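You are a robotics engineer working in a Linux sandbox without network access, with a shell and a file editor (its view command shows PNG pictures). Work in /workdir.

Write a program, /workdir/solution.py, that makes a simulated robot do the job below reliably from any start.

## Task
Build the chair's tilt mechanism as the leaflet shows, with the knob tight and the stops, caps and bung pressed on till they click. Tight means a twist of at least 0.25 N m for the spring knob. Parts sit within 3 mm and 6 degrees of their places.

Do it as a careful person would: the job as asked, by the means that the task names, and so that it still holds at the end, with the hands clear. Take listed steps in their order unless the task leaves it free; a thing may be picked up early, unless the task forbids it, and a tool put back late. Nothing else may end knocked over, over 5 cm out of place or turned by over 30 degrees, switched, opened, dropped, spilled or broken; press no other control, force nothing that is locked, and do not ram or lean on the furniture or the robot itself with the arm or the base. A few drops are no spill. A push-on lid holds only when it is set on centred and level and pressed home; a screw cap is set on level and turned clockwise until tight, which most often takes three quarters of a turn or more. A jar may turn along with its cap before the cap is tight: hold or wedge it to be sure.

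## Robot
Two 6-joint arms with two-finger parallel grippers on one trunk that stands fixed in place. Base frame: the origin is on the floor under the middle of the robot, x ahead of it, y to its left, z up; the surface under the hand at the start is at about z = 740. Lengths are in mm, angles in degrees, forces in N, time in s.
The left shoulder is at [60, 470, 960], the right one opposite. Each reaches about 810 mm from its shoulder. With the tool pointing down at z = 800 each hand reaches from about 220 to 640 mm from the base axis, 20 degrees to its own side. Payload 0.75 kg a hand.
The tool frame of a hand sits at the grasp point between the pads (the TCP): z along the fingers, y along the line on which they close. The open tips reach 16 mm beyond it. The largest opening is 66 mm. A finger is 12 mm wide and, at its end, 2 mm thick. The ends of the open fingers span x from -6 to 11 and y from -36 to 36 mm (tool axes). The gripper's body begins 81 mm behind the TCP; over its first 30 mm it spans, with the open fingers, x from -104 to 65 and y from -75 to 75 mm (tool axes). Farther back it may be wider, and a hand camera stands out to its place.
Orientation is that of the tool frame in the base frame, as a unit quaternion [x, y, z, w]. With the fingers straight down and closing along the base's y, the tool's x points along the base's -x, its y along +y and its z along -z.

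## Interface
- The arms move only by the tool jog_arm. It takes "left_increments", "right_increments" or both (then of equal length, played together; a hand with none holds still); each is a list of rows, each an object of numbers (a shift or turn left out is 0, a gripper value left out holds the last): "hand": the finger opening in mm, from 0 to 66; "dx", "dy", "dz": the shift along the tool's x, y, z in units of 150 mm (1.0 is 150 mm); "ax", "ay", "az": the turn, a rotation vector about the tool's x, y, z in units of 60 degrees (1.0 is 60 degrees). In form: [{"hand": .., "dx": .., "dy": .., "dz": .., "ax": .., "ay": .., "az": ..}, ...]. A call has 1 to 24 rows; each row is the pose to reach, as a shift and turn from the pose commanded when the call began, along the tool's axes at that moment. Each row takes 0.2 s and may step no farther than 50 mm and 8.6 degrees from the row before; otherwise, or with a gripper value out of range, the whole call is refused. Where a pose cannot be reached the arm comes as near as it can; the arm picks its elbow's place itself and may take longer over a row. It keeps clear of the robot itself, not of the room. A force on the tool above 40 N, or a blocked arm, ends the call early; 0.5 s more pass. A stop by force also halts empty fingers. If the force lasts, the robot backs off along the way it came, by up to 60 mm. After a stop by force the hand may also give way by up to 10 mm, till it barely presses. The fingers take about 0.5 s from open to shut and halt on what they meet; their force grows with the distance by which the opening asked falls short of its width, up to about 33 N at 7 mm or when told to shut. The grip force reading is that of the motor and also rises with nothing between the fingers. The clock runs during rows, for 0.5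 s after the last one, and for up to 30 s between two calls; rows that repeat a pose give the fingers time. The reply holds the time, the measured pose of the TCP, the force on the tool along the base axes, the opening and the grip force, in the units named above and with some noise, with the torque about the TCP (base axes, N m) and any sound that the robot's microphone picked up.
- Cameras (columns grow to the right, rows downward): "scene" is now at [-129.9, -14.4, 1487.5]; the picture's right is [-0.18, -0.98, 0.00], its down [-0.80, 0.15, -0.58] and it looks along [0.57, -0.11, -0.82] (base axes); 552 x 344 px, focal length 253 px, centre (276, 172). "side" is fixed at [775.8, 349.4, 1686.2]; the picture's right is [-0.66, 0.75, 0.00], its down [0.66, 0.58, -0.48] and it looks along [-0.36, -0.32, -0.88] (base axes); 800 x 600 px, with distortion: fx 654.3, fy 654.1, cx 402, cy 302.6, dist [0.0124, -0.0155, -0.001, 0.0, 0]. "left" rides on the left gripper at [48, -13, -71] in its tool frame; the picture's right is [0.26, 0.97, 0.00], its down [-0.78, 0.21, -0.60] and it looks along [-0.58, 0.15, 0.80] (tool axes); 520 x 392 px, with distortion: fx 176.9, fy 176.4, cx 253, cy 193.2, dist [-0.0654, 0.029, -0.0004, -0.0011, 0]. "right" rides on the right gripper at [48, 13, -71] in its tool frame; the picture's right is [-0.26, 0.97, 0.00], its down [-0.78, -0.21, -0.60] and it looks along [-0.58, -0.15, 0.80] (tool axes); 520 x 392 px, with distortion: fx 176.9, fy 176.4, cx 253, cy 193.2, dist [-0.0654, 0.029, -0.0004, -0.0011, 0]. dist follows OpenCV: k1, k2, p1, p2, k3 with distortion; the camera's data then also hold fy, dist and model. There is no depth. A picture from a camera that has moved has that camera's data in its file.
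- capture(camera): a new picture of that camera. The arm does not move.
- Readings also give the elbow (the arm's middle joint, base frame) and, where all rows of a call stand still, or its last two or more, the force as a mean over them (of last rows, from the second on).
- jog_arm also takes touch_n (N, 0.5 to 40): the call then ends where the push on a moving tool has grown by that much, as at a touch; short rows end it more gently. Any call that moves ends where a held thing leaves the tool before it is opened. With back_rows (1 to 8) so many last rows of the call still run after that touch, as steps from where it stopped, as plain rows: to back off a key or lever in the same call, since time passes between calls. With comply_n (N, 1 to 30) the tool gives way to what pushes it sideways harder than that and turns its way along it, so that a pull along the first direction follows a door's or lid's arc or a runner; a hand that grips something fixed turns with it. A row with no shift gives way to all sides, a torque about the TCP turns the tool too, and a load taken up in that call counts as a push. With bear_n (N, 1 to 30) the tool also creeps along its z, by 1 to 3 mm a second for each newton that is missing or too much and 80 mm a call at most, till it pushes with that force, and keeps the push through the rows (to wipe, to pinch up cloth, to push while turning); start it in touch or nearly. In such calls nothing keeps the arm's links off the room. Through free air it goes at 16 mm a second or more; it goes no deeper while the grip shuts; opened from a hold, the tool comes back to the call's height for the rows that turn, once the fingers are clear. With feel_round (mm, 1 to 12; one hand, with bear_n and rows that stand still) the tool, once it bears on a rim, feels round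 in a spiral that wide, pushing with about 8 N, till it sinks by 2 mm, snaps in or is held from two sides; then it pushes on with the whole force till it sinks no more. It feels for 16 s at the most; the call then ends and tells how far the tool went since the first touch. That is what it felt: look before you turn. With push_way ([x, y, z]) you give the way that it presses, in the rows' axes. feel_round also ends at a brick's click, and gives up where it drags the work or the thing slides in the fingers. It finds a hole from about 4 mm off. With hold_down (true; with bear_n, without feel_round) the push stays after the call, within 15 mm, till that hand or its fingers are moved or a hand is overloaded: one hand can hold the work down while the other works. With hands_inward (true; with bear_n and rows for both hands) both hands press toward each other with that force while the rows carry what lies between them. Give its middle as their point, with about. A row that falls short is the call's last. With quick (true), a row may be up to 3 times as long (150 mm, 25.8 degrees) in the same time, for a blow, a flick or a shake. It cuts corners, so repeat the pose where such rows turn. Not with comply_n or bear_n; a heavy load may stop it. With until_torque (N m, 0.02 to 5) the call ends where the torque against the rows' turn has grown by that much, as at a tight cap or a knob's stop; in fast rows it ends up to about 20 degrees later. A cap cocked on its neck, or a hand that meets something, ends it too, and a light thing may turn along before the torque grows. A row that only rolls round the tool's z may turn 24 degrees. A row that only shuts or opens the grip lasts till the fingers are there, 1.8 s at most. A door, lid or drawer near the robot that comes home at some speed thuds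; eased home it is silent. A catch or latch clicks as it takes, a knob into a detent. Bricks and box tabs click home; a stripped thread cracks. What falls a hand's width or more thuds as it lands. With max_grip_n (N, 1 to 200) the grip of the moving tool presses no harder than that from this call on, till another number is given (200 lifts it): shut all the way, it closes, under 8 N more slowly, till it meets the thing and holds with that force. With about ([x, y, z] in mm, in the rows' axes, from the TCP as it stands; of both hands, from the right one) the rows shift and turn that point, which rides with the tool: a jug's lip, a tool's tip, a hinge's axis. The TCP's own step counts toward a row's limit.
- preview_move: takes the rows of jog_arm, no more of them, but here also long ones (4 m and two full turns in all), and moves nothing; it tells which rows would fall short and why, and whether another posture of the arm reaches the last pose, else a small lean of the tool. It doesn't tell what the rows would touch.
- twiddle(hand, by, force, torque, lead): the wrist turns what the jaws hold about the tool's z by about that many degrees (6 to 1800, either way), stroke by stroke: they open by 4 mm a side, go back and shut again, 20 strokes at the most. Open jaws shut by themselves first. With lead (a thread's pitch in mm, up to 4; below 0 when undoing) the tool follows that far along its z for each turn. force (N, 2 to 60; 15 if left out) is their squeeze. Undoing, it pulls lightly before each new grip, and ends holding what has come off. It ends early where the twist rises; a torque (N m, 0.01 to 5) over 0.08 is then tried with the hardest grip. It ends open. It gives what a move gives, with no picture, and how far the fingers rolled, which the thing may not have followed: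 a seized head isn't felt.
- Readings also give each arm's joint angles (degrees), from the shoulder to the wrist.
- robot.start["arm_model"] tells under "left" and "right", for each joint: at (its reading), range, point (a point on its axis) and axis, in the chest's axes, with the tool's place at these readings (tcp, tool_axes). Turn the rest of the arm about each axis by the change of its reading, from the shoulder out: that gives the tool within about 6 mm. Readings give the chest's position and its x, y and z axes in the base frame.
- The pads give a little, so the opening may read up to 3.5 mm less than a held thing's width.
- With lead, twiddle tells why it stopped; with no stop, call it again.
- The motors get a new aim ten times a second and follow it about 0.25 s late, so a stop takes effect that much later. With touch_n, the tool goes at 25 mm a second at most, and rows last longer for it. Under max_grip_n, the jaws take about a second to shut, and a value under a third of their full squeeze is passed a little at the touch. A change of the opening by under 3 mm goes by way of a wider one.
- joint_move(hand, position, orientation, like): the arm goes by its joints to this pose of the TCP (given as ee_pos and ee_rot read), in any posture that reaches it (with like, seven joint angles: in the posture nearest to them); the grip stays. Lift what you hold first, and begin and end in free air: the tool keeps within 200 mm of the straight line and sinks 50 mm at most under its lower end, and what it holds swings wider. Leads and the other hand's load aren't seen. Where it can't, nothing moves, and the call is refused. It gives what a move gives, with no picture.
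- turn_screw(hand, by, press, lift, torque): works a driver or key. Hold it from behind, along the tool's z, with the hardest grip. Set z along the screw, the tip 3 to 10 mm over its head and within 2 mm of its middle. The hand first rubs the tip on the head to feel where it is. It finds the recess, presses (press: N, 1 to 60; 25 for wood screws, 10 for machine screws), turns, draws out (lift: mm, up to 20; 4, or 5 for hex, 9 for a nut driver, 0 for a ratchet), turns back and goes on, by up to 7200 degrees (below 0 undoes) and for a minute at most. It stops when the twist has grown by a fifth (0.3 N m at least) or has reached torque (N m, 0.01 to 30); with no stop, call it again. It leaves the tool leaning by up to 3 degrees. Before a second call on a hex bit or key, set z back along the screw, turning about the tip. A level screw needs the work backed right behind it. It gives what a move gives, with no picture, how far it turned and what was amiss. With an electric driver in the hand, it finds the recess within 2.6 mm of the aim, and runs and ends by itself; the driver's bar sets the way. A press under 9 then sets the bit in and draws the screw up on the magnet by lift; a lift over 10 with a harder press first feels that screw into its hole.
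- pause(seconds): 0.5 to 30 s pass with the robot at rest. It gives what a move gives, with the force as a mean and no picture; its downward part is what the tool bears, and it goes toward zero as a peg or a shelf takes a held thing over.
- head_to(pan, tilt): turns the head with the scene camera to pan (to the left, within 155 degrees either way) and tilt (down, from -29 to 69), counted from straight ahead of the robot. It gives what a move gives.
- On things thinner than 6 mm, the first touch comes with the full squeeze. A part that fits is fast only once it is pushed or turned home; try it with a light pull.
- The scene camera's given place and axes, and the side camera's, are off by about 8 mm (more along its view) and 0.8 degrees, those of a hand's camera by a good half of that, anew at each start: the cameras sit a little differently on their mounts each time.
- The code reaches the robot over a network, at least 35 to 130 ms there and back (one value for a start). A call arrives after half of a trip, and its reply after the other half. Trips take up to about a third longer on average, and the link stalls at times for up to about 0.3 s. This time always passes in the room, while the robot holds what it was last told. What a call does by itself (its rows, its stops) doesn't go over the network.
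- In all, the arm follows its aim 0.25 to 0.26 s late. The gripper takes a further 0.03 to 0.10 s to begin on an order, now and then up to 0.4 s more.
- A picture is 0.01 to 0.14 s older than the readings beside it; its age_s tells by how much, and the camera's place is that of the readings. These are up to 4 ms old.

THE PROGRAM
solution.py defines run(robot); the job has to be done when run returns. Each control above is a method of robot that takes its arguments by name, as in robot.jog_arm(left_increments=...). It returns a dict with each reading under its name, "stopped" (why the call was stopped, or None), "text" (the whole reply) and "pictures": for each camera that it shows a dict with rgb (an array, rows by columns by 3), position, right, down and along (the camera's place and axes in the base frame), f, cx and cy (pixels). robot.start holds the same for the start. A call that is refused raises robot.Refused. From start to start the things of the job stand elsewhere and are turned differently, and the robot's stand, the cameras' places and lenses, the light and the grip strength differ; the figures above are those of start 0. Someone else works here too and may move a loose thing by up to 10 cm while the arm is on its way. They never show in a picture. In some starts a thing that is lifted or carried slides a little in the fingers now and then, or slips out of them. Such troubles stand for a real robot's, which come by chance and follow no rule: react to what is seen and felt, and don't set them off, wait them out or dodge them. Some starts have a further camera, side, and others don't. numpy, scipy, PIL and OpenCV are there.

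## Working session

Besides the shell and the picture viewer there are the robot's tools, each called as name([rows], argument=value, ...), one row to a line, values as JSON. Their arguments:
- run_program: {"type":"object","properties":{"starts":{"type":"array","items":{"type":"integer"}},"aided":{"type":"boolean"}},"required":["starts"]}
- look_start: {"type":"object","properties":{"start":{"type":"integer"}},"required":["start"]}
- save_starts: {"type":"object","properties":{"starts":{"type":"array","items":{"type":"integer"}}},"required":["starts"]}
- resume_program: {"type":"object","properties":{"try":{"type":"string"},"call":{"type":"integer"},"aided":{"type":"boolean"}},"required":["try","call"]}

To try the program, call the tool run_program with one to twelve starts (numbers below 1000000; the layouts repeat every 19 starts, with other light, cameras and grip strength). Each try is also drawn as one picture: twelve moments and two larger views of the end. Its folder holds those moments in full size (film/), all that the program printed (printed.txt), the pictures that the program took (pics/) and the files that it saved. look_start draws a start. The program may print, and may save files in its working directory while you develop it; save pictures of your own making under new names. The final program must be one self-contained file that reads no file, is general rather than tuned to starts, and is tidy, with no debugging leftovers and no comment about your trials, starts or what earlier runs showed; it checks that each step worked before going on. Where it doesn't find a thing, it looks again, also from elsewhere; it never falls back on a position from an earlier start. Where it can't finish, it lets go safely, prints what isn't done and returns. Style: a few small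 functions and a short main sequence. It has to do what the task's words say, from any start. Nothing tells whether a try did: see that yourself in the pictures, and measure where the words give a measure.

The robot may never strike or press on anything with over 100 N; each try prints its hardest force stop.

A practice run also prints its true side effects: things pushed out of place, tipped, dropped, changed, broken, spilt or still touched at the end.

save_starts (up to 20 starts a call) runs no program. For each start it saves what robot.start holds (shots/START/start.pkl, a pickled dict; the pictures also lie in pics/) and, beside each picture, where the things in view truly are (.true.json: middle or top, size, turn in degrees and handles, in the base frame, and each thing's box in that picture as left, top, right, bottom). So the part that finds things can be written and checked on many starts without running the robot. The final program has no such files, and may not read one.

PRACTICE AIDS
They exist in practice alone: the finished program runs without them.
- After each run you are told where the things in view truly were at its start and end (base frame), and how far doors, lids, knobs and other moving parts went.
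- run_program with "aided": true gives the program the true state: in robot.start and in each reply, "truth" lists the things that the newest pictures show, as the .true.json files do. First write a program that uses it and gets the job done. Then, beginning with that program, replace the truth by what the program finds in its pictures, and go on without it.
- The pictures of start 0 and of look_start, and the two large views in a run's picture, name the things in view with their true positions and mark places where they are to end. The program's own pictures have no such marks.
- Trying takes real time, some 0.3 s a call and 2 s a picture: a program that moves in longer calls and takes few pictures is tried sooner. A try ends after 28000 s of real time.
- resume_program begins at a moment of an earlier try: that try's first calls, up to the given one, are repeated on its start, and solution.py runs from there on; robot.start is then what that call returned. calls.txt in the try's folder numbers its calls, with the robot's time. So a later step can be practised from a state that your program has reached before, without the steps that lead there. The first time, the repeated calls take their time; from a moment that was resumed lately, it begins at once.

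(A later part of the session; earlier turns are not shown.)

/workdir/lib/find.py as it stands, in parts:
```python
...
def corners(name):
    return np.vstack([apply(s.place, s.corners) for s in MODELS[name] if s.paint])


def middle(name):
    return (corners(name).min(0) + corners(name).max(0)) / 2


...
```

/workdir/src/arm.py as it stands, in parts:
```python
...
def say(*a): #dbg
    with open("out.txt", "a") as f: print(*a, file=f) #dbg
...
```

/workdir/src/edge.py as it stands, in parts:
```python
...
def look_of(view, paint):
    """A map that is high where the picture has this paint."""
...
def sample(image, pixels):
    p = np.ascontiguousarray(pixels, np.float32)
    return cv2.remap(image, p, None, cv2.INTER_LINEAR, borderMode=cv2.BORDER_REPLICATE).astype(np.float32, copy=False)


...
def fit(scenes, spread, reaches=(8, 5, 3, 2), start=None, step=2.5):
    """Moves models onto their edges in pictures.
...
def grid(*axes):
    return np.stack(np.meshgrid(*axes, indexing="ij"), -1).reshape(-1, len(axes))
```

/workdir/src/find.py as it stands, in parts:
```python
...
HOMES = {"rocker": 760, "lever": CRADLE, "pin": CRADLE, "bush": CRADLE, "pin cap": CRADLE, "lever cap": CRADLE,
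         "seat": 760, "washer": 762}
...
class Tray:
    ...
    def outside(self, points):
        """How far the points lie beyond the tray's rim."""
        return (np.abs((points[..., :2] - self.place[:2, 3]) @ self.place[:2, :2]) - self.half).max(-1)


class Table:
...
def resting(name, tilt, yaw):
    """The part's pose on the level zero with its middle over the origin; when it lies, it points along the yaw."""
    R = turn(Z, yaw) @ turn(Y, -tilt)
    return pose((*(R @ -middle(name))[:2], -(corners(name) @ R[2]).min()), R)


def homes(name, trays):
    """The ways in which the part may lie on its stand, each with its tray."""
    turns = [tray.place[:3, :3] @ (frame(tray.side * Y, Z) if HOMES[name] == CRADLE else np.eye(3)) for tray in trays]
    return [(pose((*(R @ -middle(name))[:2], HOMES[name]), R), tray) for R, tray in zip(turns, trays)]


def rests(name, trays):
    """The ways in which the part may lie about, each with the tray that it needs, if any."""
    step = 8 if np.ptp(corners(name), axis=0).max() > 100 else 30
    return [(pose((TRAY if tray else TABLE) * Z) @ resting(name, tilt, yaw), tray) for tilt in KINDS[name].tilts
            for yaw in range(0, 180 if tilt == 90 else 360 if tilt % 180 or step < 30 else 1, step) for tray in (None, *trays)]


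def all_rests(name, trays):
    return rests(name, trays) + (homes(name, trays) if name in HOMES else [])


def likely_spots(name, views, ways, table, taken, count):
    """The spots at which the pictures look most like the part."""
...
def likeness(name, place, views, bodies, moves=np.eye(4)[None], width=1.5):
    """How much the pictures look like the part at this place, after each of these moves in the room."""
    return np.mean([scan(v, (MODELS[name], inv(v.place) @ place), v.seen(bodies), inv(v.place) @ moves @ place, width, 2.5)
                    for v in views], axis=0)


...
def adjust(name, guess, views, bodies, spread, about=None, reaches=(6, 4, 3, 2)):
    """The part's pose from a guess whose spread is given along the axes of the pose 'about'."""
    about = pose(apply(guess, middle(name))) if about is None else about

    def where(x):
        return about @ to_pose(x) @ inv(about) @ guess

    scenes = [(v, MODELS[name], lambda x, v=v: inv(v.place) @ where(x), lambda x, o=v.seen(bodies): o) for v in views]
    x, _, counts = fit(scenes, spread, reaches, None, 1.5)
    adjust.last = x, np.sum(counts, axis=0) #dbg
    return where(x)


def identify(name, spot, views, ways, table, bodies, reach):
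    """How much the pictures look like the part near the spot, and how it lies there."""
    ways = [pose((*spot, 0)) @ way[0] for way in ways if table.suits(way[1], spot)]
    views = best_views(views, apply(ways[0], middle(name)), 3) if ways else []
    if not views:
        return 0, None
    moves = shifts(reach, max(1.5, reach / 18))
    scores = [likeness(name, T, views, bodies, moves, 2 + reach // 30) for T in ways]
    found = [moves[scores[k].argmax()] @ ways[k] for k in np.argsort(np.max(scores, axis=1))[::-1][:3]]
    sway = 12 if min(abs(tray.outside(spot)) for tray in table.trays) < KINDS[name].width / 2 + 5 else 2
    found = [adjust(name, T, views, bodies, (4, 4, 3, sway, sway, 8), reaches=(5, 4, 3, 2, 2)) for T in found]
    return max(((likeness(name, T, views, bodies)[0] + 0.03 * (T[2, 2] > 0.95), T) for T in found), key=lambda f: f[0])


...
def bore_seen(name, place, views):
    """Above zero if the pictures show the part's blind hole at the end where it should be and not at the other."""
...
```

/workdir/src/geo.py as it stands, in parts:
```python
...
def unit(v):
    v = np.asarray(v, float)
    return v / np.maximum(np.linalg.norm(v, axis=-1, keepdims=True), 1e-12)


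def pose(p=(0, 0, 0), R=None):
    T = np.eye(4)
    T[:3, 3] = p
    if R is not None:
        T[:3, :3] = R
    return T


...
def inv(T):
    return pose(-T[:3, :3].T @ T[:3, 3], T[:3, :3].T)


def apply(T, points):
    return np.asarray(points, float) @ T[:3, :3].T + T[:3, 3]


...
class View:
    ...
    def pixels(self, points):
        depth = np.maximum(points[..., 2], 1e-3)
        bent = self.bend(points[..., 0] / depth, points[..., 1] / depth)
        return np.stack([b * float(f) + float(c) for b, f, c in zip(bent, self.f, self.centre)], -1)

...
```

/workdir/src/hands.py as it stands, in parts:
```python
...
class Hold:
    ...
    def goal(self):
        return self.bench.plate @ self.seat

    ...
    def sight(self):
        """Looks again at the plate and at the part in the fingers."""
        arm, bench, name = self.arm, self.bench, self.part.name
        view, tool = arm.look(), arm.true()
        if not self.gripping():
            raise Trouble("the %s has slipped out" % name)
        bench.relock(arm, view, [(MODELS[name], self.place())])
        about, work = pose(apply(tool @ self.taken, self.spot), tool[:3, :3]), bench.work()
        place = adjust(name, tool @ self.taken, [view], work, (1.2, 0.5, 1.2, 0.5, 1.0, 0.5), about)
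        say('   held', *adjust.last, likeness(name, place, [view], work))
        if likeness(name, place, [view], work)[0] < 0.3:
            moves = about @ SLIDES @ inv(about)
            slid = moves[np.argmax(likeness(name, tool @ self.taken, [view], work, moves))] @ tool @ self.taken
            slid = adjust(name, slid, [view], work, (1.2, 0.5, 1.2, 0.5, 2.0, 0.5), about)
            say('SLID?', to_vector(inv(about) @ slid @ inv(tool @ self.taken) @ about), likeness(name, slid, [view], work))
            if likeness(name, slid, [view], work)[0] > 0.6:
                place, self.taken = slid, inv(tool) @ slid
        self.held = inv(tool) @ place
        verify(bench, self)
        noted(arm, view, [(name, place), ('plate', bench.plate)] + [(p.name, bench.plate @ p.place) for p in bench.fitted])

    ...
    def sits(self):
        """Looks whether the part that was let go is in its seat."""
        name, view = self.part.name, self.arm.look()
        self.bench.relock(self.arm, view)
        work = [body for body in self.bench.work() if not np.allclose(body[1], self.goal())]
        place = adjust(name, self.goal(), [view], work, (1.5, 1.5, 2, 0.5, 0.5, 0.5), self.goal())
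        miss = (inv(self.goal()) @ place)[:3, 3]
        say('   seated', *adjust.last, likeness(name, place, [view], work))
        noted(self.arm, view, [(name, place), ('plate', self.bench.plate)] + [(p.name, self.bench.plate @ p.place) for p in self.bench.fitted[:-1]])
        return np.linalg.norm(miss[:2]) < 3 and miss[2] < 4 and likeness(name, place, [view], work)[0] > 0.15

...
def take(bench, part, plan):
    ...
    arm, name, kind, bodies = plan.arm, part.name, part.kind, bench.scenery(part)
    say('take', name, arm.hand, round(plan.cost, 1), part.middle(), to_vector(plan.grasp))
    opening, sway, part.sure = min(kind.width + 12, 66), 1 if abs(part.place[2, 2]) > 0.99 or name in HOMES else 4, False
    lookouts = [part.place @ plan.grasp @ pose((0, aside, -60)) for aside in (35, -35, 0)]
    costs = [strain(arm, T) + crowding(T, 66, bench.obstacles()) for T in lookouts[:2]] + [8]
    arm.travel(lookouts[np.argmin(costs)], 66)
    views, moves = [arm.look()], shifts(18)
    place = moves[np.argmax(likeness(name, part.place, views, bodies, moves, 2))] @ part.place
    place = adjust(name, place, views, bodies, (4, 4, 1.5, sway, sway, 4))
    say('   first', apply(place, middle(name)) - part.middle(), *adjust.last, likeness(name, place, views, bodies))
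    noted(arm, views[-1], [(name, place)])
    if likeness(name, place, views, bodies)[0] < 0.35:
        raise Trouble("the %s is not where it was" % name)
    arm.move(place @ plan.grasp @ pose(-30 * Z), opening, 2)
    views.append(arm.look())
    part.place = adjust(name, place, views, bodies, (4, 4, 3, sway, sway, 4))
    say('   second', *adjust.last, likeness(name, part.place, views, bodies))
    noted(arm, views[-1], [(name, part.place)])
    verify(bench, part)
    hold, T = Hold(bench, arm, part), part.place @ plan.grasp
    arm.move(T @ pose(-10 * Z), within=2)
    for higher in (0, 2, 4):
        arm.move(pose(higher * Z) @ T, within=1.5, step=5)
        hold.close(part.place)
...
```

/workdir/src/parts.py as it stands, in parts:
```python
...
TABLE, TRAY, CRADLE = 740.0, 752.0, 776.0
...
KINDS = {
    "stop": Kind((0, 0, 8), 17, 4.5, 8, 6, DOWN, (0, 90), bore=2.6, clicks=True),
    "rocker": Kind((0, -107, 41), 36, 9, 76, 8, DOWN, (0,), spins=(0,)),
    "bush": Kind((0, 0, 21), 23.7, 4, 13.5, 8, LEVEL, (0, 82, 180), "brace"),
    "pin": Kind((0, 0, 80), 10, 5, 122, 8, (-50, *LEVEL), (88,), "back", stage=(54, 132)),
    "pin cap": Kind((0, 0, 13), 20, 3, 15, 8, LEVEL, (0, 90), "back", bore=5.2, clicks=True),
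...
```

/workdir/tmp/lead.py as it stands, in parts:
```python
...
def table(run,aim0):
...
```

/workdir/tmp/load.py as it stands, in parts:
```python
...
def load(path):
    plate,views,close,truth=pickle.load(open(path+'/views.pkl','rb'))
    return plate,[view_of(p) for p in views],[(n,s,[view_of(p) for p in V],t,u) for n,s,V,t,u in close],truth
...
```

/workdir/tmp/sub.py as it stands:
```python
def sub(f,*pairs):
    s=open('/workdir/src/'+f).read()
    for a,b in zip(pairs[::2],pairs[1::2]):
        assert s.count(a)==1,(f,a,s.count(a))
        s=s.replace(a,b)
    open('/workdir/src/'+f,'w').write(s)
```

```bash
cd /workdir/tmp; cat rp.py; cat > q.py <<'E'
import sys,pickle;sys.path.insert(0,'/workdir/src')
from job import *
I=pickle.load(open('/workdir/tmp/set44.pkl','rb'))
for k,i in enumerate(I):
    t=i['truth']
    if i['name']=='knob' or t['tilt']>3: print(k,i['run'],i['n'],i['name'],t['tilt'],t['centre'],t.get('foot_top_z'),[round(x.outside(np.array(t['centre'])),1) for x in i['table'].trays],len(i['more']))
print(I[0]['truth'])
E
python q.py
```

```text
import sys,pickle,io;sys.path.insert(0,'/workdir/src');sys.path.append('/workdir/dev')
import job,arm as A,dbg,find,hands,survey,plan,aid
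from job import *
from aid import NAMES
from loadlog import loadlog
def _say(*a): print(*a)
for m in (job,A,dbg,find,hands,survey,plan): m.say=_say
class Run:
    def __init__(s,run,state=None):
        import glob
        d=f'/workdir/runs/{run}/';s.start,s.log,s.base=loadlog(run);s.notes=pickle.load(open(d+'notes.pkl','rb'))
        L=sorted(int(f.split('_')[-1][:-4]) for f in glob.glob(d+'state_*.pkl'));state=max([L[0]]+[k for k in L if k<=(state or 0)])
        class U(pickle.Unpickler):
            def persistent_load(_,k): return None if k=='robot' else s.start if k=='reply' else getattr(job,k)
        s.b=U(open(d+f'state_{state}.pkl','rb')).load()[1]['bench']
        t=s.b.table
        if len(t.bodies)<3:
            t.bodies.append((LEAFLET,flat(max(tray.place[0,3]+tray.half[0] for tray in t.trays),np.mean([tray.place[1,3] for tray in t.trays]),0,TABLE)))
    def entry(s,n): return s.log[n-1-s.base]
    def view(s,n):
        name,k,o=s.entry(n);a=s.b.arms[k['camera']=='right'];m=n
        while s.entry(m)[0]!='jog_arm': m-=1
        a.read(s.entry(m)[2]);v=View(o['pictures'][a.hand]);v.q,v.gap,v.arm,v.truth,v.n=a.q,a.gap,a,o.get('truth'),n
        return a.situate(v)
    def views(s,a,b): return [s.view(n) for n in range(a,b+1) if s.entry(n)[0]=='capture' and s.entry(n)[1]['camera']!='scene']
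3 044_start57 251 stop 90 [432.0, 46.0, 749.0] [737.0, 761.0] [110.0, 312.3] 2
5 044_start57 758 spring 90 [324.0, -524.0, 755.0] [740.0, 771.0] [680.0, 51.2] 2
6 044_start57 773 spring 90 [324.0, -524.0, 755.0] [740.0, 771.0] [680.0, 51.2] 0
7 044_start57 778 spring 90 [324.0, -524.0, 755.0] [740.0, 771.0] [680.0, 51.2] 0
13 044_start58 838 knob 0 [599.0, -261.0, 768.0] [752.0, 785.0] [488.1, -32.1] 2
15 044_start60 64 knob 15 [438.0, -146.0, 762.0] [740.0, 784.0] [412.1, 26.5] 2
21 044_start60 767 knob 14 [461.0, -273.0, 774.0] [750.0, 797.0] [539.9, -100.5] 2
22 044_start60 795 knob 180 [487.0, -314.0, 768.0] [752.0, 785.0] [581.7, -68.5] 2
23 044_start60 876 knob 180 [524.0, -275.0, 768.0] [752.0, 785.0] [544.1, -74.0] 2
24 044_start60 953 knob 180 [526.0, -275.0, 768.0] [752.0, 785.0] [544.1, -72.0] 2
25 044_start60 1030 knob 180 [526.0, -276.0, 768.0] [752.0, 785.0] [545.1, -72.0] 2
29 044_start61 412 stop 90 [479.0, 425.0, 749.0] [740.0, 757.0] [41.5, 704.0] 2
32 044_start61 1003 knob 0 [523.0, -465.0, 768.0] [752.0, 785.0] [615.3, -21.1] 2
37 044_start62 676 knob 0 [633.0, -354.0, 756.0] [740.0, 773.0] [560.1, 35.3] 2
38 044_start62 796 knob 0 [404.0, -60.0, 835.0] [819.0, 852.0] [254.5, 166.8] 0
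40 044_start65 64 knob 0 [439.0, -130.0, 756.0] [740.0, 773.0] [356.0, 85.0] 2
48 044_start65 842 knob 0 [512.0, -329.0, 774.0] [758.0, 791.0] [555.0, -100.1] 2
49 044_start65 867 knob 90 [513.0, -330.0, 782.0] [749.0, 814.0] [556.0, -99.1] 0
50 044_start65 871 knob 90 [513.0, -330.0, 782.0] [749.0, 814.0] [556.0, -99.1] 1
51 044_start65 890 knob 90 [513.0, -330.0, 782.0] [749.0, 814.0] [556.0, -99.1] 2
52 044_start65 918 knob 180 [514.0, -325.0, 774.0] [758.0, 791.0] [551.0, -104.2] 1
53 044_start65 924 knob 180 [514.0, -325.0, 774.0] [758.0, 791.0] [551.0, -104.2] 2
54 044_start65 980 knob 90 [513.0, -335.0, 782.0] [749.0, 814.0] [561.0, -94.1] 2
55 044_start65 1007 knob 180 [510.0, -327.0, 774.0] [758.0, 791.0] [553.0, -101.9] 2
56 044_start65 1033 knob 90 [511.0, -331.0, 782.0] [749.0, 814.0] [557.0, -98.0] 2
57 044_start65 1060 knob 180 [510.0, -328.0, 774.0] [758.0, 791.0] [554.0, -100.9] 1
58 044_start65 1066 knob 180 [510.0, -328.0, 774.0] [758.0, 791.0] [554.0, -100.9] 1
59 044_start66 64 knob 0 [404.0, -224.0, 756.0] [740.0, 773.0] [389.3, 47.6] 2
63 044_start66 209 stop 90 [438.0, 57.0, 749.0] [737.0, 761.0] [106.6, 328.0] 2
66 044_start66 330 stop 90 [463.0, -456.0, 761.0] [749.0, 773.0] [616.6, -24.6] 2
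68 044_start66 378 stop 90 [467.0, -454.0, 761.0] [749.0, 773.0] [614.3, -26.5] 2
70 044_start66 429 stop 90 [461.0, -454.0, 761.0] [750.0, 773.0] [614.7, -26.6] 2
72 044_start66 479 stop 90 [463.0, -452.0, 761.0] [749.0, 773.0] [612.6, -28.6] 2
74 044_start66 530 stop 90 [461.0, -454.0, 761.0] [752.0, 770.0] [614.7, -26.6] 2
76 044_start66 581 stop 90 [465.0, -454.0, 761.0] [749.0, 773.0] [614.4, -26.6] 2
78 044_start66 630 stop 90 [462.0, -453.0, 761.0] [749.0, 773.0] [613.7, -27.6] 2
80 044_start66 679 stop 90 [461.0, -453.0, 761.0] [750.0, 772.0] [613.7, -27.6] 2
84 044_start71 226 stop 90 [487.0, 375.0, 749.0] [739.0, 759.0] [41.0, 700.0] 2
87 044_start71 885 knob 0 [571.0, -442.0, 768.0] [752.0, 785.0] [548.0, -17.0] 2
88 044_start72 65 knob 0 [312.0, -188.0, 756.0] [740.0, 773.0] [404.0, 33.1] 2
93 044_start72 800 knob 0 [498.0, -265.0, 768.0] [752.0, 785.0] [481.0, -40.7] 2
100 044_start73 778 knob 29 [591.0, -462.0, 766.0] [738.0, 793.0] [586.0, -2.9] 1
101 044_start73 786 knob 29 [591.0, -462.0, 766.0] [738.0, 793.0] [586.0, -2.9] 2
102 044_start73 817 knob 23 [595.0, -461.0, 764.0] [739.0, 789.0] [584.4, 1.1] 2
103 044_start73 843 knob 16 [536.0, -416.0, 774.0] [751.0, 798.0] [548.1, -58.2] 2
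104 044_start73 871 knob 16 [533.0, -417.0, 774.0] [752.0, 797.0] [549.5, -57.2] 1
105 044_start74 142 stop 90 [596.0, 190.0, 749.0] [738.0, 760.0] [11.0, 422.7] 2
106 044_start74 164 stop 90 [405.0, 86.0, 749.0] [737.0, 761.0] [115.0, 315.4] 2
113 044_start74 1084 knob 0 [657.0, -347.0, 756.0] [740.0, 773.0] [548.0, 61.7] 2
114 044_start74 1109 knob 12 [542.0, -363.0, 773.0] [750.0, 796.0] [564.0, -53.0] 2
115 044_start74 1230 bung 63 [388.0, -462.0, 756.0] [729.0, 784.0] [663.0, 22.8] 0
116 044_start74 1237 bung 63 [388.0, -462.0, 756.0] [729.0, 784.0] [663.0, 22.8] 0
117 044_start74 1244 bung 63 [388.0, -462.0, 756.0] [729.0, 784.0] [663.0, 22.8] 0
118 044_start74 1251 bung 63 [388.0, -462.0, 756.0] [729.0, 784.0] [663.0, 22.8] 0
119 044_start75 64 knob 19 [309.0, -298.0, 763.0] [737.0, 789.0] [399.0, 20.0] 2
127 044_start75 886 knob 0 [498.0, -397.0, 768.0] [752.0, 785.0] [498.0, -81.5] 2
{'name': 'tilt stop', 'centre': [424.0, 177.0, 758.0], 'size': [17.0, 17.0, 12.0], 'yaw': -49.0, 'tilt': 0, 'foot_top_z': [752.0, 764.0]}
```

```bash
cd /workdir; cp -r src src_044; cd tmp; cat > e1.py <<'E'
from sub import sub
sub('find.py',
'''    """The part's pose from a guess whose spread is given along the axes of the pose 'about'."""''',
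'''    """The part's pose from a guess whose spread is given along the axes of the pose 'about', and the share of its edges that fit."""''',
'''    x, _, counts = fit(scenes, spread, reaches, None, 1.5)
    adjust.last = x, np.sum(counts, axis=0) #dbg
    return where(x)
''','''    x, _, counts = fit(scenes, spread, reaches, None, 1.5)
    good, count = np.sum(counts, axis=0)
    adjust.last = x, np.sum(counts, axis=0) #dbg
    return where(x), good / (count + 4)
''',
'''    scores = [likeness(name, T, views, bodies, moves, 2 + reach // 30) for T in ways]
    found = [moves[scores[k].argmax()] @ ways[k] for k in np.argsort(np.max(scores, axis=1))[::-1][:3]]
    sway = 12 if min(abs(tray.outside(spot)) for tray in table.trays) < KINDS[name].width / 2 + 5 else 2
    found = [adjust(name, T, views, bodies, (4, 4, 3, sway, sway, 8), reaches=(5, 4, 3, 2, 2)) for T in found]
    return max(((likeness(name, T, views, bodies)[0] + 0.03 * (T[2, 2] > 0.95), T) for T in found), key=lambda f: f[0])
''','''    guesses = []
    for T in ways:
        scores = likeness(name, T, views, bodies, moves, 2 + reach // 30)
        guesses.append((scores.max(), round(T[2, 2], 2), moves[scores.argmax()] @ T))
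    guesses.sort(key=lambda guess: -guess[0])
    found = []
    for k, (_, tilt, T) in enumerate(guesses):
        if sum(tilt == guess[1] for guess in guesses[:k]) < 2:
            sway = 10 if 0.8 < abs(tilt) < 0.99 else 2.5
            T, share = adjust(name, T, views, bodies, (4, 4, 4, sway, sway, 8), reaches=(5, 4, 3, 2, 2))
            score = likeness(name, T, views, bodies)[0]
            found.append((score + share + 0.06 * (tilt == 1), score, T))
            say('      way', tilt, round(np.degrees(np.arccos(T[2, 2]))), '%.2f %.2f' % (score, share), apply(T, middle(name)))
    return max(found, key=lambda f: f[0])[1:]
''',
'''def all_rests(name, trays):
    return rests(name, trays) + (homes(name, trays) if name in HOMES else [])
''','''def all_rests(name, trays):
    """Also on its stand, and propped up on a rim or a peg."""
    propped = [(pose((TRAY if tray else TABLE) * Z) @ resting(name, 22, yaw), tray) for yaw in range(0, 360, 45) for tray in (None, *trays)]
    return rests(name, trays) + (homes(name, trays) if name in HOMES else []) + propped * (0 in KINDS[name].tilts and name != "rocker")
''')
sub('hands.py',
'''place = adjust(name, tool @ self.taken, [view], work, (1.2, 0.5, 1.2, 0.5, 1.0, 0.5), about)''','''place = adjust(name, tool @ self.taken, [view], work, (1.2, 0.5, 1.2, 0.5, 1.0, 0.5), about)[0]''',
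'''slid = adjust(name, slid, [view], work, (1.2, 0.5, 1.2, 0.5, 2.0, 0.5), about)''','''slid = adjust(name, slid, [view], work, (1.2, 0.5, 1.2, 0.5, 2.0, 0.5), about)[0]''',
'''place = adjust(name, self.goal(), [view], work, (1.5, 1.5, 2, 0.5, 0.5, 0.5), self.goal())''','''place = adjust(name, self.goal(), [view], work, (1.5, 1.5, 2, 0.5, 0.5, 0.5), self.goal())[0]''',
'''place = adjust(name, place, views, bodies, (4, 4, 1.5, sway, sway, 4))''','''place = adjust(name, place, views, bodies, (4, 4, 1.5, sway, sway, 4))[0]''',
'''part.place = adjust(name, place, views, bodies, (4, 4, 3, sway, sway, 4))''','''part.place, share = adjust(name, place, views, bodies, (4, 4, 3, sway, sway, 4))''')
E
python e1.py; cat > cls2.py <<'E'
import sys,pickle,time;sys.path.insert(0,'/workdir/src')
from job import *
import find
cv2.setNumThreads(1)
I=pickle.load(open('/workdir/tmp/set44.pkl','rb'))
k=int(sys.argv[1]);L=[]
find.say=lambda *a:L.append(a)
for j,i in list(enumerate(I))[k::2]:
    name,V,B,t=i['name'],i['views'],i['bodies'],i['truth']
    if name=='rocker': continue
    L.clear();t0=time.process_time()
    s,P=identify(name,i['spot'][:2],V,all_rests(name,i['table'].trays),i['table'],B,15)
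    tilt=np.degrees(np.arccos(np.clip(P[2,2],-1,1)));d=min(abs(tilt-t['tilt']),abs(180-tilt-t['tilt']) if name!='bung' else 999)
    cl={}
    for a in L:
        sc=sum(map(float,a[3].split()))
        if sc>cl.get(a[1],(0,))[0]: cl[a[1]]=(sc,a[2])
    print(j,name,t['tilt'],'BAD' if d>7 else 'ok','%d %.2f'%(tilt,s),apply(P,middle(name))-t['centre'],'b %.2f'%bore_seen(name,P,V),' '.join('%.2f:%.2f(%d)'%(c,*v) for c,v in sorted(cl.items())),'%.1fs'%(time.process_time()-t0),flush=True)
    look_of.cache_clear()
E
export OMP_NUM_THREADS=1; (python cls2.py 0 > c0.txt & python cls2.py 1 > c1.txt; wait); cat c0.txt c1.txt | sort -k2,2 -k3,3n | cut -c1-150
```

```text
128 bung 0 ok 2 0.73 [-9.8 -2.  -0.9] b 0.30 -1.00:1.32(178) 0.42:1.30(63) 0.93:1.68(3) 1.00:1.68(2) 0.3s
14 bung 0 ok 1 0.69 [ 1.4 -0.   1.1] b 0.27 -1.00:1.36(179) 0.42:1.40(63) 0.93:1.60(4) 1.00:1.60(2) 0.3s
39 bung 0 ok 2 0.67 [-1.  -2.7 -0.8] b 0.30 -1.00:1.34(179) 0.42:1.45(63) 0.93:1.61(5) 1.00:1.57(3) 0.3s
94 bung 0 ok 3 0.73 [1.3 2.3 1.1] b 0.23 -1.00:1.36(178) 0.42:1.39(64) 0.93:1.65(7) 1.00:1.62(3) 0.3s
115 bung 63 ok 65 0.62 [-4.3 -3.1  1.1] b 0.10 -1.00:0.76(179) 0.42:1.38(66) 0.93:1.17(13) 1.00:1.23(2) 0.3s
116 bung 63 ok 66 0.60 [-4.3 -3.3  0.2] b 0.09 -1.00:0.73(178) 0.42:1.37(67) 0.93:1.26(16) 1.00:1.19(3) 0.3s
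117 bung 63 ok 67 0.61 [-4.  -3.2 -0.3] b 0.09 -1.00:0.70(178) 0.42:1.39(68) 0.93:1.26(17) 1.00:1.22(3) 0.3s
118 bung 63 ok 67 0.60 [-4.2 -3.2 -0. ] b 0.09 -1.00:0.74(178) 0.42:1.37(67) 0.93:1.23(16) 1.00:1.19(2) 0.3s
113 knob 0 ok 1 0.80 [-2.7 -7.3  0.9] b 0.06 0.00:0.99(90) 0.93:1.68(1) 1.00:1.69(1) 0.3s
127 knob 0 ok 0 0.84 [-9.  -3.4  2.4] b 0.12 0.00:1.07(89) 0.93:1.71(1) 1.00:1.71(1) 0.3s
13 knob 0 ok 0 0.87 [ 1.1 -2.1  3. ] b 0.09 0.00:1.08(91) 0.93:1.75(3) 1.00:1.75(1) 0.3s
32 knob 0 ok 0 0.83 [-4.4 -3.4  1. ] b 0.13 0.00:1.01(89) 0.93:1.74(2) 1.00:1.73(1) 0.2s
37 knob 0 ok 0 0.77 [-0.9 -5.   0.9] b 0.10 0.00:0.95(91) 0.93:1.66(2) 1.00:1.66(1) 0.2s
38 knob 0 BAD 25 0.54 [ 11.4  -6.3 -72. ] b -0.62 0.00:0.56(90) 0.93:0.96(25) 1.00:0.38(0) 0.4s
40 knob 0 ok 1 0.82 [0.2 3.7 2.4] b 0.04 0.00:0.97(91) 0.93:1.70(2) 1.00:1.69(2) 0.3s
48 knob 0 ok 0 0.79 [0.8 4.8 2.8] b 0.15 0.00:1.02(89) 0.93:1.68(1) 1.00:1.68(1) 0.3s
59 knob 0 ok 0 0.84 [5.7 4.  3.4] b 0.22 0.00:1.01(89) 0.93:1.67(1) 1.00:1.68(0) 0.3s
87 knob 0 ok 1 0.87 [-8.4 -1.5  0.7] b 0.15 0.00:1.06(91) 0.93:1.77(3) 1.00:1.79(2) 0.3s
88 knob 0 ok 3 0.72 [1.5 0.5 3.4] b 0.04 0.00:0.75(88) 0.93:1.51(3) 1.00:1.44(0) 0.3s
93 knob 0 ok 1 0.86 [0.5 0.7 3.5] b 0.17 0.00:1.02(92) 0.93:1.70(0) 1.00:1.72(2) 0.3s
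114 knob 12 ok 11 0.83 [-3.6 -5.7  1.2] b 0.15 0.00:1.09(88) 0.93:1.72(11) 1.00:1.65(8) 0.3s
21 knob 14 ok 14 0.75 [-3.9 -0.5  2.5] b 0.20 0.00:1.19(87) 0.93:1.57(14) 1.00:1.43(5) 0.3s
15 knob 15 ok 16 0.76 [-2.8 -2.2  2.3] b 0.12 0.00:1.17(86) 0.93:1.62(16) 1.00:1.39(5) 0.3s
103 knob 16 ok 10 0.76 [15.8  6.2  3.8] b 0.14 0.00:0.94(90) 0.93:1.46(11) 1.00:0.69(1) 0.3s
104 knob 16 ok 12 0.80 [16.7  6.3  3.7] b 0.10 0.00:1.04(88) 0.93:1.54(12) 1.00:1.36(6) 0.3s
119 knob 19 ok 17 0.74 [-7.1 -0.3  2.2] b 0.21 0.00:0.94(89) 0.93:1.61(19) 1.00:1.29(4) 0.3s
102 knob 23 ok 25 0.74 [16.7  6.7  3.5] b 0.01 0.00:0.94(90) 0.93:1.49(25) 1.00:1.05(2) 0.3s
100 knob 29 ok 31 0.67 [17.1  6.7  2.7] b -0.03 0.00:1.02(89) 0.93:1.38(31) 1.00:0.81(1) 0.3s
101 knob 29 ok 30 0.69 [17.3  6.5  2.3] b -0.03 0.00:1.01(88) 0.93:1.47(30) 1.00:0.67(0) 0.3s
49 knob 90 ok 90 0.75 [0.6 4.9 1.7] b 0.03 0.00:1.63(90) 0.93:0.80(23) 1.00:0.63(3) 0.3s
50 knob 90 ok 91 0.46 [ 6.   3.  -3.3] b 0.00 0.00:0.98(91) 0.93:0.84(23) 1.00:0.68(3) 0.3s
51 knob 90 ok 90 0.76 [0.6 5.2 1.7] b 0.03 0.00:1.61(90) 0.93:0.80(16) 1.00:0.63(3) 0.3s
54 knob 90 ok 87 0.70 [0.9 1.3 1.3] b -0.45 0.00:1.41(87) 0.93:0.82(17) 1.00:0.71(4) 0.3s
56 knob 90 ok 88 0.72 [1.6 1.4 1.3] b -0.38 0.00:1.43(88) 0.93:0.90(23) 1.00:0.65(3) 0.3s
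22 knob 180 ok 2 0.76 [-4.2 -1.2  7.1] b -1.47 0.00:1.12(89) 0.93:1.50(3) 1.00:1.49(2) 0.3s
23 knob 180 ok 0 0.79 [-3.9 -1.4  6.8] b -1.43 0.00:1.09(88) 0.93:1.62(3) 1.00:1.60(1) 0.3s
24 knob 180 ok 0 0.80 [-4.  -1.7  7.4] b -1.48 0.00:1.14(89) 0.93:1.59(1) 1.00:1.61(1) 0.3s
25 knob 180 ok 1 0.82 [-4.2 -1.6  7.2] b -1.61 0.00:1.09(89) 0.93:1.66(2) 1.00:1.67(2) 0.3s
52 knob 180 ok 3 0.75 [0.7 5.1 6.8] b -1.41 0.00:0.99(87) 0.93:1.49(4) 1.00:1.36(1) 0.3s
53 knob 180 ok 0 0.77 [0.7 5.4 6.6] b -1.39 0.00:1.01(87) 0.93:1.57(3) 1.00:1.57(1) 0.3s
55 knob 180 ok 0 0.76 [1.  4.9 7.3] b -1.32 0.00:0.96(86) 0.93:1.51(4) 1.00:1.53(1) 0.3s
57 knob 180 ok 2 0.77 [0.6 5.3 6. ] b -1.52 0.00:1.01(88) 0.93:1.59(3) 1.00:1.62(2) 0.3s
58 knob 180 ok 2 0.80 [0.5 5.5 6.5] b -1.46 0.00:1.04(88) 0.93:1.60(3) 1.00:1.62(2) 0.3s
112 spring 0 ok 2 0.61 [-0.4 -5.4  1.1] b -0.57 0.00:0.82(85) 0.93:1.51(3) 1.00:1.53(2) 0.4s
12 spring 0 ok 0 0.76 [ 2.9 -2.4  1.7] b -0.47 0.00:1.04(91) 0.93:1.73(1) 1.00:1.72(1) 0.3s
120 spring 0 ok 0 0.64 [-6.1 -3.8  1.2] b -0.46 0.00:0.90(88) 0.93:1.61(1) 1.00:1.60(1) 0.3s
126 spring 0 ok 1 0.73 [-7.3 -4.   0.8] b -0.53 0.00:0.90(91) 0.93:1.60(1) 1.00:1.61(1) 0.3s
20 spring 0 ok 1 0.57 [-4.3 -1.1  1.8] b -0.39 0.00:0.89(89) 0.93:1.48(2) 1.00:1.42(2) 0.3s
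31 spring 0 ok 0 0.65 [-0.4 -3.3  0.2] b -0.42 0.00:1.01(87) 0.93:1.58(1) 1.00:1.60(1) 0.3s
36 spring 0 ok 1 0.61 [ 1.7 -4.7 -0.1] b -0.31 0.00:1.18(90) 0.93:1.51(1) 1.00:1.52(1) 0.3s
41 spring 0 ok 2 0.55 [0.6 3.5 1.4] b -0.47 0.00:0.81(87) 0.93:1.36(3) 1.00:1.38(3) 0.3s
47 spring 0 ok 0 0.71 [1.2 5.3 1.5] b -0.42 0.00:0.87(89) 0.93:1.54(1) 1.00:1.52(1) 0.3s
86 spring 0 ok 0 0.76 [-8.5 -0.  -0.2] b -0.48 0.00:0.69(90) 0.93:1.71(0) 1.00:1.75(0) 0.5s
92 spring 0 ok 0 0.62 [0.8 0.8 3. ] b -0.23 0.00:0.77(89) 0.93:1.48(1) 1.00:1.43(1) 0.3s
99 spring 0 ok 1 0.59 [17.5  5.9  1.8] b -0.22 0.00:0.79(89) 0.93:1.35(1) 1.00:1.36(1) 0.3s
5 spring 90 ok 90 0.49 [1.1 3.2 1.5] b 0.02 0.00:1.35(90) 0.93:0.83(22) 1.00:0.62(3) 0.3s
6 spring 90 ok 88 0.47 [1.2 2.7 1. ] b 0.02 0.00:1.30(89) 0.93:0.82(22) 1.00:0.57(2) 0.3s
7 spring 90 ok 88 0.48 [1.3 2.7 0.5] b 0.01 0.00:1.32(89) 0.93:0.81(22) 1.00:0.54(4) 0.3s
0 stop 0 ok 1 0.89 [-0.8  2.3  1.3] b 0.25 0.00:1.80(91) 0.93:1.86(4) 1.00:1.86(1) 0.3s
1 stop 0 ok 0 0.77 [-0.4  2.3  1. ] b 0.27 0.00:1.67(91) 0.93:1.72(6) 1.00:1.74(1) 0.3s
10 stop 0 ok 0 0.75 [ 4.6 -0.6 -0.8] b 0.07 0.00:1.64(89) 0.93:1.69(9) 1.00:1.73(1) 0.2s
107 stop 0 ok 1 0.75 [ 3.  -4.4  0.8] b 0.26 0.00:1.68(91) 0.93:1.74(9) 1.00:1.73(2) 0.3s
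108 stop 0 ok 1 0.80 [ 6.2 -5.9  2.6] b 0.31 0.00:1.61(89) 0.93:1.78(3) 1.00:1.78(2) 0.3s
109 stop 0 ok 0 0.79 [ 4.9 -8.3  3.4] b 0.25 0.00:1.74(91) 0.93:1.77(2) 1.00:1.77(1) 0.3s
11 stop 0 ok 0 0.74 [ 5.7 -2.8  0.1] b 0.26 0.00:1.67(92) 0.93:1.72(14) 1.00:1.72(0) 0.3s
110 stop 0 ok 0 0.76 [ 2.3 -5.   0.8] b 0.26 0.00:1.69(91) 0.93:1.72(9) 1.00:1.74(1) 0.3s
121 stop 0 ok 0 0.79 [-3.6 -5.1  0.3] b 0.25 0.00:1.68(90) 0.93:1.74(5) 1.00:1.77(1) 0.3s
122 stop 0 ok 0 0.90 [-3.4 -4.9  1.1] b 0.25 0.00:1.78(89) 0.93:1.81(8) 1.00:1.84(0) 0.3s
123 stop 0 ok 0 0.87 [-3.6 -4.6  0.7] b 0.25 0.00:1.80(91) 0.93:1.85(5) 1.00:1.85(0) 0.3s
124 stop 0 ok 0 0.81 [-3.7 -4.5 -0.2] b 0.26 0.00:1.71(92) 0.93:1.78(8) 1.00:1.79(1) 0.3s
125 stop 0 ok 0 0.80 [-3.2 -4.4  0.3] b 0.26 0.00:1.72(91) 0.93:1.78(5) 1.00:1.78(1) 0.3s
16 stop 0 ok 0 0.78 [-0.9 -2.4 -0.1] b 0.26 0.00:1.69(91) 0.93:1.76(3) 1.00:1.76(0) 0.3s
17 stop 0 ok 0 0.78 [-0.1 -2.  -0.2] b 0.26 0.00:1.72(92) 0.93:1.76(4) 1.00:1.76(0) 0.3s
18 stop 0 ok 1 0.86 [-0.8 -2.  -0.3] b 0.30 0.00:1.55(89) 0.93:1.83(3) 1.00:1.83(2) 0.3s
19 stop 0 ok 0 0.78 [-0.2 -2.7  0.4] b 0.26 0.00:1.70(92) 0.93:1.76(3) 1.00:1.76(0) 0.3s
2 stop 0 ok 0 0.87 [-2.4  2.6  2. ] b 0.26 0.00:1.73(89) 0.93:1.83(2) 1.00:1.84(1) 0.3s
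26 stop 0 ok 0 0.80 [-0.5 -1.9  0.2] b 0.25 0.00:1.75(91) 0.93:1.78(4) 1.00:1.77(0) 0.3s
27 stop 0 ok 0 0.79 [-0.  -1.3  1.2] b 0.27 0.00:1.72(92) 0.93:1.77(5) 1.00:1.76(1) 0.3s
28 stop 0 ok 0 0.80 [ 0.8 -2.8  0.1] b 0.27 0.00:1.72(92) 0.93:1.78(5) 1.00:1.78(1) 0.3s
30 stop 0 ok 0 0.81 [ 0.5 -2.6  0.5] b 0.26 0.00:1.77(92) 0.93:1.79(5) 1.00:1.79(1) 0.3s
33 stop 0 ok 0 0.82 [ 3.3 -3.3  0.5] b 0.25 0.00:1.70(89) 0.93:1.80(3) 1.00:1.80(0) 0.3s
34 stop 0 ok 1 0.90 [ 2.7 -2.8  1.4] b 0.26 0.00:1.78(91) 0.93:1.85(4) 1.00:1.87(1) 0.3s
35 stop 0 ok 1 0.81 [ 3.8 -4.1  1.1] b 0.30 0.00:1.47(89) 0.93:1.78(5) 1.00:1.78(2) 0.3s
4 stop 0 ok 0 0.77 [-0.   2.7  0.6] b 0.26 0.00:1.68(91) 0.93:1.75(8) 1.00:1.72(1) 0.3s
42 stop 0 ok 3 0.88 [-4.5  2.8  0.5] b 0.31 0.00:1.55(91) 0.93:1.86(4) 1.00:1.85(3) 0.3s
43 stop 0 ok 1 0.80 [-3.   5.9 -0. ] b 0.20 0.00:1.73(92) 0.93:1.78(3) 1.00:1.78(1) 0.3s
44 stop 0 ok 0 0.79 [-0.7  3.5 -0.2] b 0.26 0.00:1.70(92) 0.93:1.78(5) 1.00:1.77(1) 0.3s
45 stop 0 ok 0 0.80 [-4.1  5.1 -0.2] b 0.24 0.00:1.73(91) 0.93:1.78(3) 1.00:1.78(0) 0.3s
46 stop 0 ok 0 0.79 [-0.6  3.7  0.1] b 0.26 0.00:1.72(92) 0.93:1.78(3) 1.00:1.77(0) 0.3s
60 stop 0 ok 0 0.79 [ 3.9  3.9 -0. ] b 0.27 0.00:1.69(89) 0.93:1.78(10) 1.00:1.76(0) 0.3s
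61 stop 0 ok 1 0.76 [ 2.2  2.5 -1.7] b 0.26 0.00:1.58(89) 0.93:1.62(8) 1.00:1.61(1) 0.3s
62 stop 0 ok 1 0.88 [0.2 4.4 1.5] b 0.26 0.00:1.75(89) 0.93:1.86(1) 1.00:1.86(1) 0.3s
64 stop 0 ok 0 0.85 [ 1.7  3.9 -0.1] b 0.25 0.00:1.71(91) 0.93:1.81(4) 1.00:1.82(0) 0.3s
65 stop 0 ok 0 0.85 [9.9 5.5 2.3] b 0.26 0.00:1.67(89) 0.93:1.76(13) 1.00:1.73(1) 0.3s
67 stop 0 ok 0 0.87 [10.8  5.1  3. ] b 0.27 0.00:1.74(89) 0.93:1.80(7) 1.00:1.82(0) 0.3s
69 stop 0 ok 0 0.88 [10.5  4.8  3.1] b 0.27 0.00:1.75(88) 0.93:1.81(12) 1.00:1.82(0) 0.3s
71 stop 0 BAD 12 0.87 [10.4  4.8  2.8] b 0.20 0.00:1.66(90) 0.93:1.69(5) 1.00:1.63(0) 0.3s
73 stop 0 ok 0 0.87 [10.7  4.5  2.9] b 0.26 0.00:1.73(89) 0.93:1.75(3) 1.00:1.79(0) 0.3s
75 stop 0 ok 0 0.87 [10.7  4.8  3.4] b 0.27 0.00:1.71(89) 0.93:1.86(2) 1.00:1.83(1) 0.3s
77 stop 0 ok 0 0.86 [9.9 5.  3. ] b 0.26 0.00:1.69(89) 0.93:1.75(8) 1.00:1.72(1) 0.3s
79 stop 0 ok 0 0.87 [10.8  4.4  3.6] b 0.25 0.00:1.68(89) 0.93:1.71(20) 1.00:1.70(1) 0.3s
8 stop 0 ok 0 0.74 [ 5.4 -1.6 -0.6] b 0.25 0.00:1.63(90) 0.93:1.70(11) 1.00:1.67(0) 0.3s
81 stop 0 ok 0 0.76 [-4.8  0.7  1.7] b 0.18 0.00:1.66(89) 0.93:1.74(6) 1.00:1.74(0) 0.3s
82 stop 0 ok 1 0.78 [-6.2 -1.1  0.6] b 0.24 0.00:1.69(91) 0.93:1.76(1) 1.00:1.76(2) 0.3s
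83 stop 0 ok 1 0.90 [-6.  -0.7  1.2] b 0.25 0.00:1.80(90) 0.93:1.88(5) 1.00:1.88(1) 0.3s
85 stop 0 ok 0 0.79 [-6.9 -0.6  0.9] b 0.25 0.00:1.71(91) 0.93:1.75(5) 1.00:1.77(1) 0.3s
89 stop 0 ok 0 0.77 [ 3.1 -0.3  1.1] b 0.26 0.00:1.71(91) 0.93:1.76(3) 1.00:1.75(1) 0.3s
9 stop 0 ok 1 0.87 [ 4.7 -1.2 -0.3] b 0.27 0.00:1.78(91) 0.93:1.85(5) 1.00:1.85(1) 0.3s
90 stop 0 ok 1 0.77 [ 3.1 -0.2  1.3] b 0.31 0.00:1.53(92) 0.93:1.75(5) 1.00:1.75(1) 0.3s
91 stop 0 ok 1 0.86 [ 2.4 -0.7  1.6] b 0.32 0.00:1.56(89) 0.93:1.84(4) 1.00:1.82(2) 0.3s
95 stop 0 ok 0 0.74 [10.9  4.6  1. ] b 0.26 0.00:1.65(91) 0.93:1.72(4) 1.00:1.72(0) 0.3s
96 stop 0 ok 0 0.88 [9.  5.2 1.3] b 0.25 0.00:1.80(91) 0.93:1.85(3) 1.00:1.86(0) 0.3s
97 stop 0 BAD 7 0.78 [11.2  7.2 -0.7] b 0.20 0.00:1.58(91) 0.93:1.73(8) 1.00:1.59(1) 0.3s
98 stop 0 ok 1 0.77 [13.1  7.4 -1.1] b 0.25 0.00:1.57(89) 0.93:1.67(5) 1.00:1.66(2) 0.3s
105 stop 90 ok 89 0.73 [ 4.1 -7.   1.8] b -0.02 0.00:1.69(90) 0.93:1.46(33) 1.00:1.34(0) 0.3s
106 stop 90 ok 88 0.72 [ 1.7 -5.8  1.3] b -0.04 0.00:1.65(89) 0.93:1.51(23) 1.00:1.40(1) 0.3s
29 stop 90 ok 90 0.78 [ 1.7 -2.1  0.3] b 0.06 0.00:1.76(91) 0.93:1.54(27) 1.00:1.54(2) 0.3s
3 stop 90 ok 91 0.74 [0.2 3.  1.3] b 0.05 0.00:1.72(91) 0.93:1.43(23) 1.00:1.29(2) 0.3s
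63 stop 90 ok 91 0.80 [1.3 4.2 0.4] b 0.06 0.00:1.78(91) 0.93:1.43(27) 1.00:1.38(1) 0.3s
66 stop 90 ok 89 0.85 [10.8  4.2  2.5] b 0.03 0.00:1.67(90) 0.93:1.49(25) 1.00:1.49(1) 0.3s
68 stop 90 ok 90 0.89 [11.3  4.8  3.1] b 0.03 0.00:1.84(90) 0.93:1.50(33) 1.00:1.59(1) 0.3s
70 stop 90 ok 90 0.88 [10.5  4.6  3.2] b 0.03 0.00:1.82(91) 0.93:1.50(25) 1.00:1.47(1) 0.3s
72 stop 90 ok 90 0.88 [10.4  4.   3.3] b 0.01 0.00:1.84(91) 0.93:1.47(29) 1.00:1.46(1) 0.3s
74 stop 90 ok 90 0.88 [11.1  4.6  3.8] b 0.03 0.00:1.82(90) 0.93:1.44(32) 1.00:1.48(1) 0.3s
76 stop 90 ok 89 0.87 [10.6  5.2  3. ] b 0.02 0.00:1.76(90) 0.93:1.45(32) 1.00:1.41(1) 0.3s
78 stop 90 ok 90 0.88 [10.   4.9  3.3] b 0.03 0.00:1.73(90) 0.93:1.50(27) 1.00:1.54(1) 0.3s
80 stop 90 ok 90 0.87 [10.8  4.9  3.2] b 0.03 0.00:1.82(90) 0.93:1.58(26) 1.00:1.55(1) 0.3s
84 stop 90 ok 89 0.77 [-5.4 -1.9  1. ] b 0.17 0.00:1.73(89) 0.93:1.41(17) 1.00:1.29(1) 0.3s
```

```bash
cd /workdir/tmp; cat > e2.py <<'E'
from sub import sub
sub('find.py','''score + share + 0.06 * (tilt == 1)''','''score + share + 0.09 * (tilt == 1)''',
'''    propped = [(pose((TRAY if tray else TABLE) * Z) @ resting(name, 22, yaw), tray) for yaw in range(0, 360, 45) for tray in (None, *trays)]
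    return rests(name, trays) + (homes(name, trays) if name in HOMES else []) + propped * (0 in KINDS[name].tilts and name != "rocker")
''','''    propped = [(pose((TRAY if tray else TABLE) * Z) @ resting(name, 22, yaw), tray) for yaw in range(0, 360, 45) for tray in (None, *trays)]
    return rests(name, trays) + (homes(name, trays) if name in HOMES else []) + propped * (25 < np.ptp(corners(name)[:, 1]) < 50)
''')
E
python e2.py; cat > cls3.py <<'E'
import sys,pickle,time;sys.path.insert(0,'/workdir/src')
from job import *
import find
cv2.setNumThreads(1)
I=pickle.load(open('/workdir/tmp/set44.pkl','rb'))
find.say=lambda *a:0
crops=[]
for j,i in list(enumerate(I)):
    name,V,B,t=i['name'],i['views'],i['bodies'],i['truth']
    if name not in('stop','knob') or t['tilt']!=90: continue
    s,place=identify(name,i['spot'][:2],V,all_rests(name,i['table'].trays),i['table'],B,15)
    size=corners(name).max(0)
    disc = np.array([(x, y, 0) for x, y in grid(*[np.linspace(-0.7, 0.7, 15) * size[0]] * 2) if np.hypot(x, y) < 0.7 * size[0]])
    o='';row=[]
    for view in V+i['more'][:1]:
        T = inv(view.place) @ place
        for sign, points in ((1, disc), (-1, disc + size[2] * Z)):
            dark = sample(look_of(view, "dark"), view.pixels(apply(T, points))[None])[0]
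            inner = np.linalg.norm(disc, axis=1) < 0.45 * size[0]
            facing = sign * unit(apply(T, points.mean(0))) @ T[:3, 2]
            if facing>0: o+=' | %+d f%.2f c%.2f'%(sign,facing,dark[inner].max() - np.percentile(dark, 30))
        uv=view.pixels(apply(T,middle(name)));r=16 if name=='stop' else 45
        row.append(cv2.resize(cv2.getRectSubPix(view.rgb,(2*r,2*r),tuple(map(float,uv))),(128,128),interpolation=cv2.INTER_CUBIC))
    crops.append(np.hstack(row+[0*row[0]]*(3-len(row))))
    print(j,name,o)
crops+=[0*crops[0]]*(-len(crops)%3)
cv2.imwrite('a.png',np.vstack([np.hstack(crops[k:k+3]) for k in range(0,len(crops),3)])[...,::-1])
E
python cls3.py
```

```text
Traceback (most recent call last):
  File "/workdir/tmp/cls3.py", line 11, in <module>
    s,place=identify(name,i['spot'][:2],V,all_rests(name,i['table'].trays),i['table'],B,15)
                                          ~~~~~~~~~^^^^^^^^^^^^^^^^^^^^^^^
  File "/workdir/src/find.py", line 107, in all_rests
    return rests(name, trays) + (homes(name, trays) if name in HOMES else []) + propped * (25 < np.ptp(corners(name)[:, 1]) < 50)
                                                                                ~~~~~~~~^~~~~~~~~~~~~~~~~~~~~~~~~~~~~~~~~~~~~~~~~
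TypeError: can't multiply sequence by non-int of type 'numpy.bool'
```

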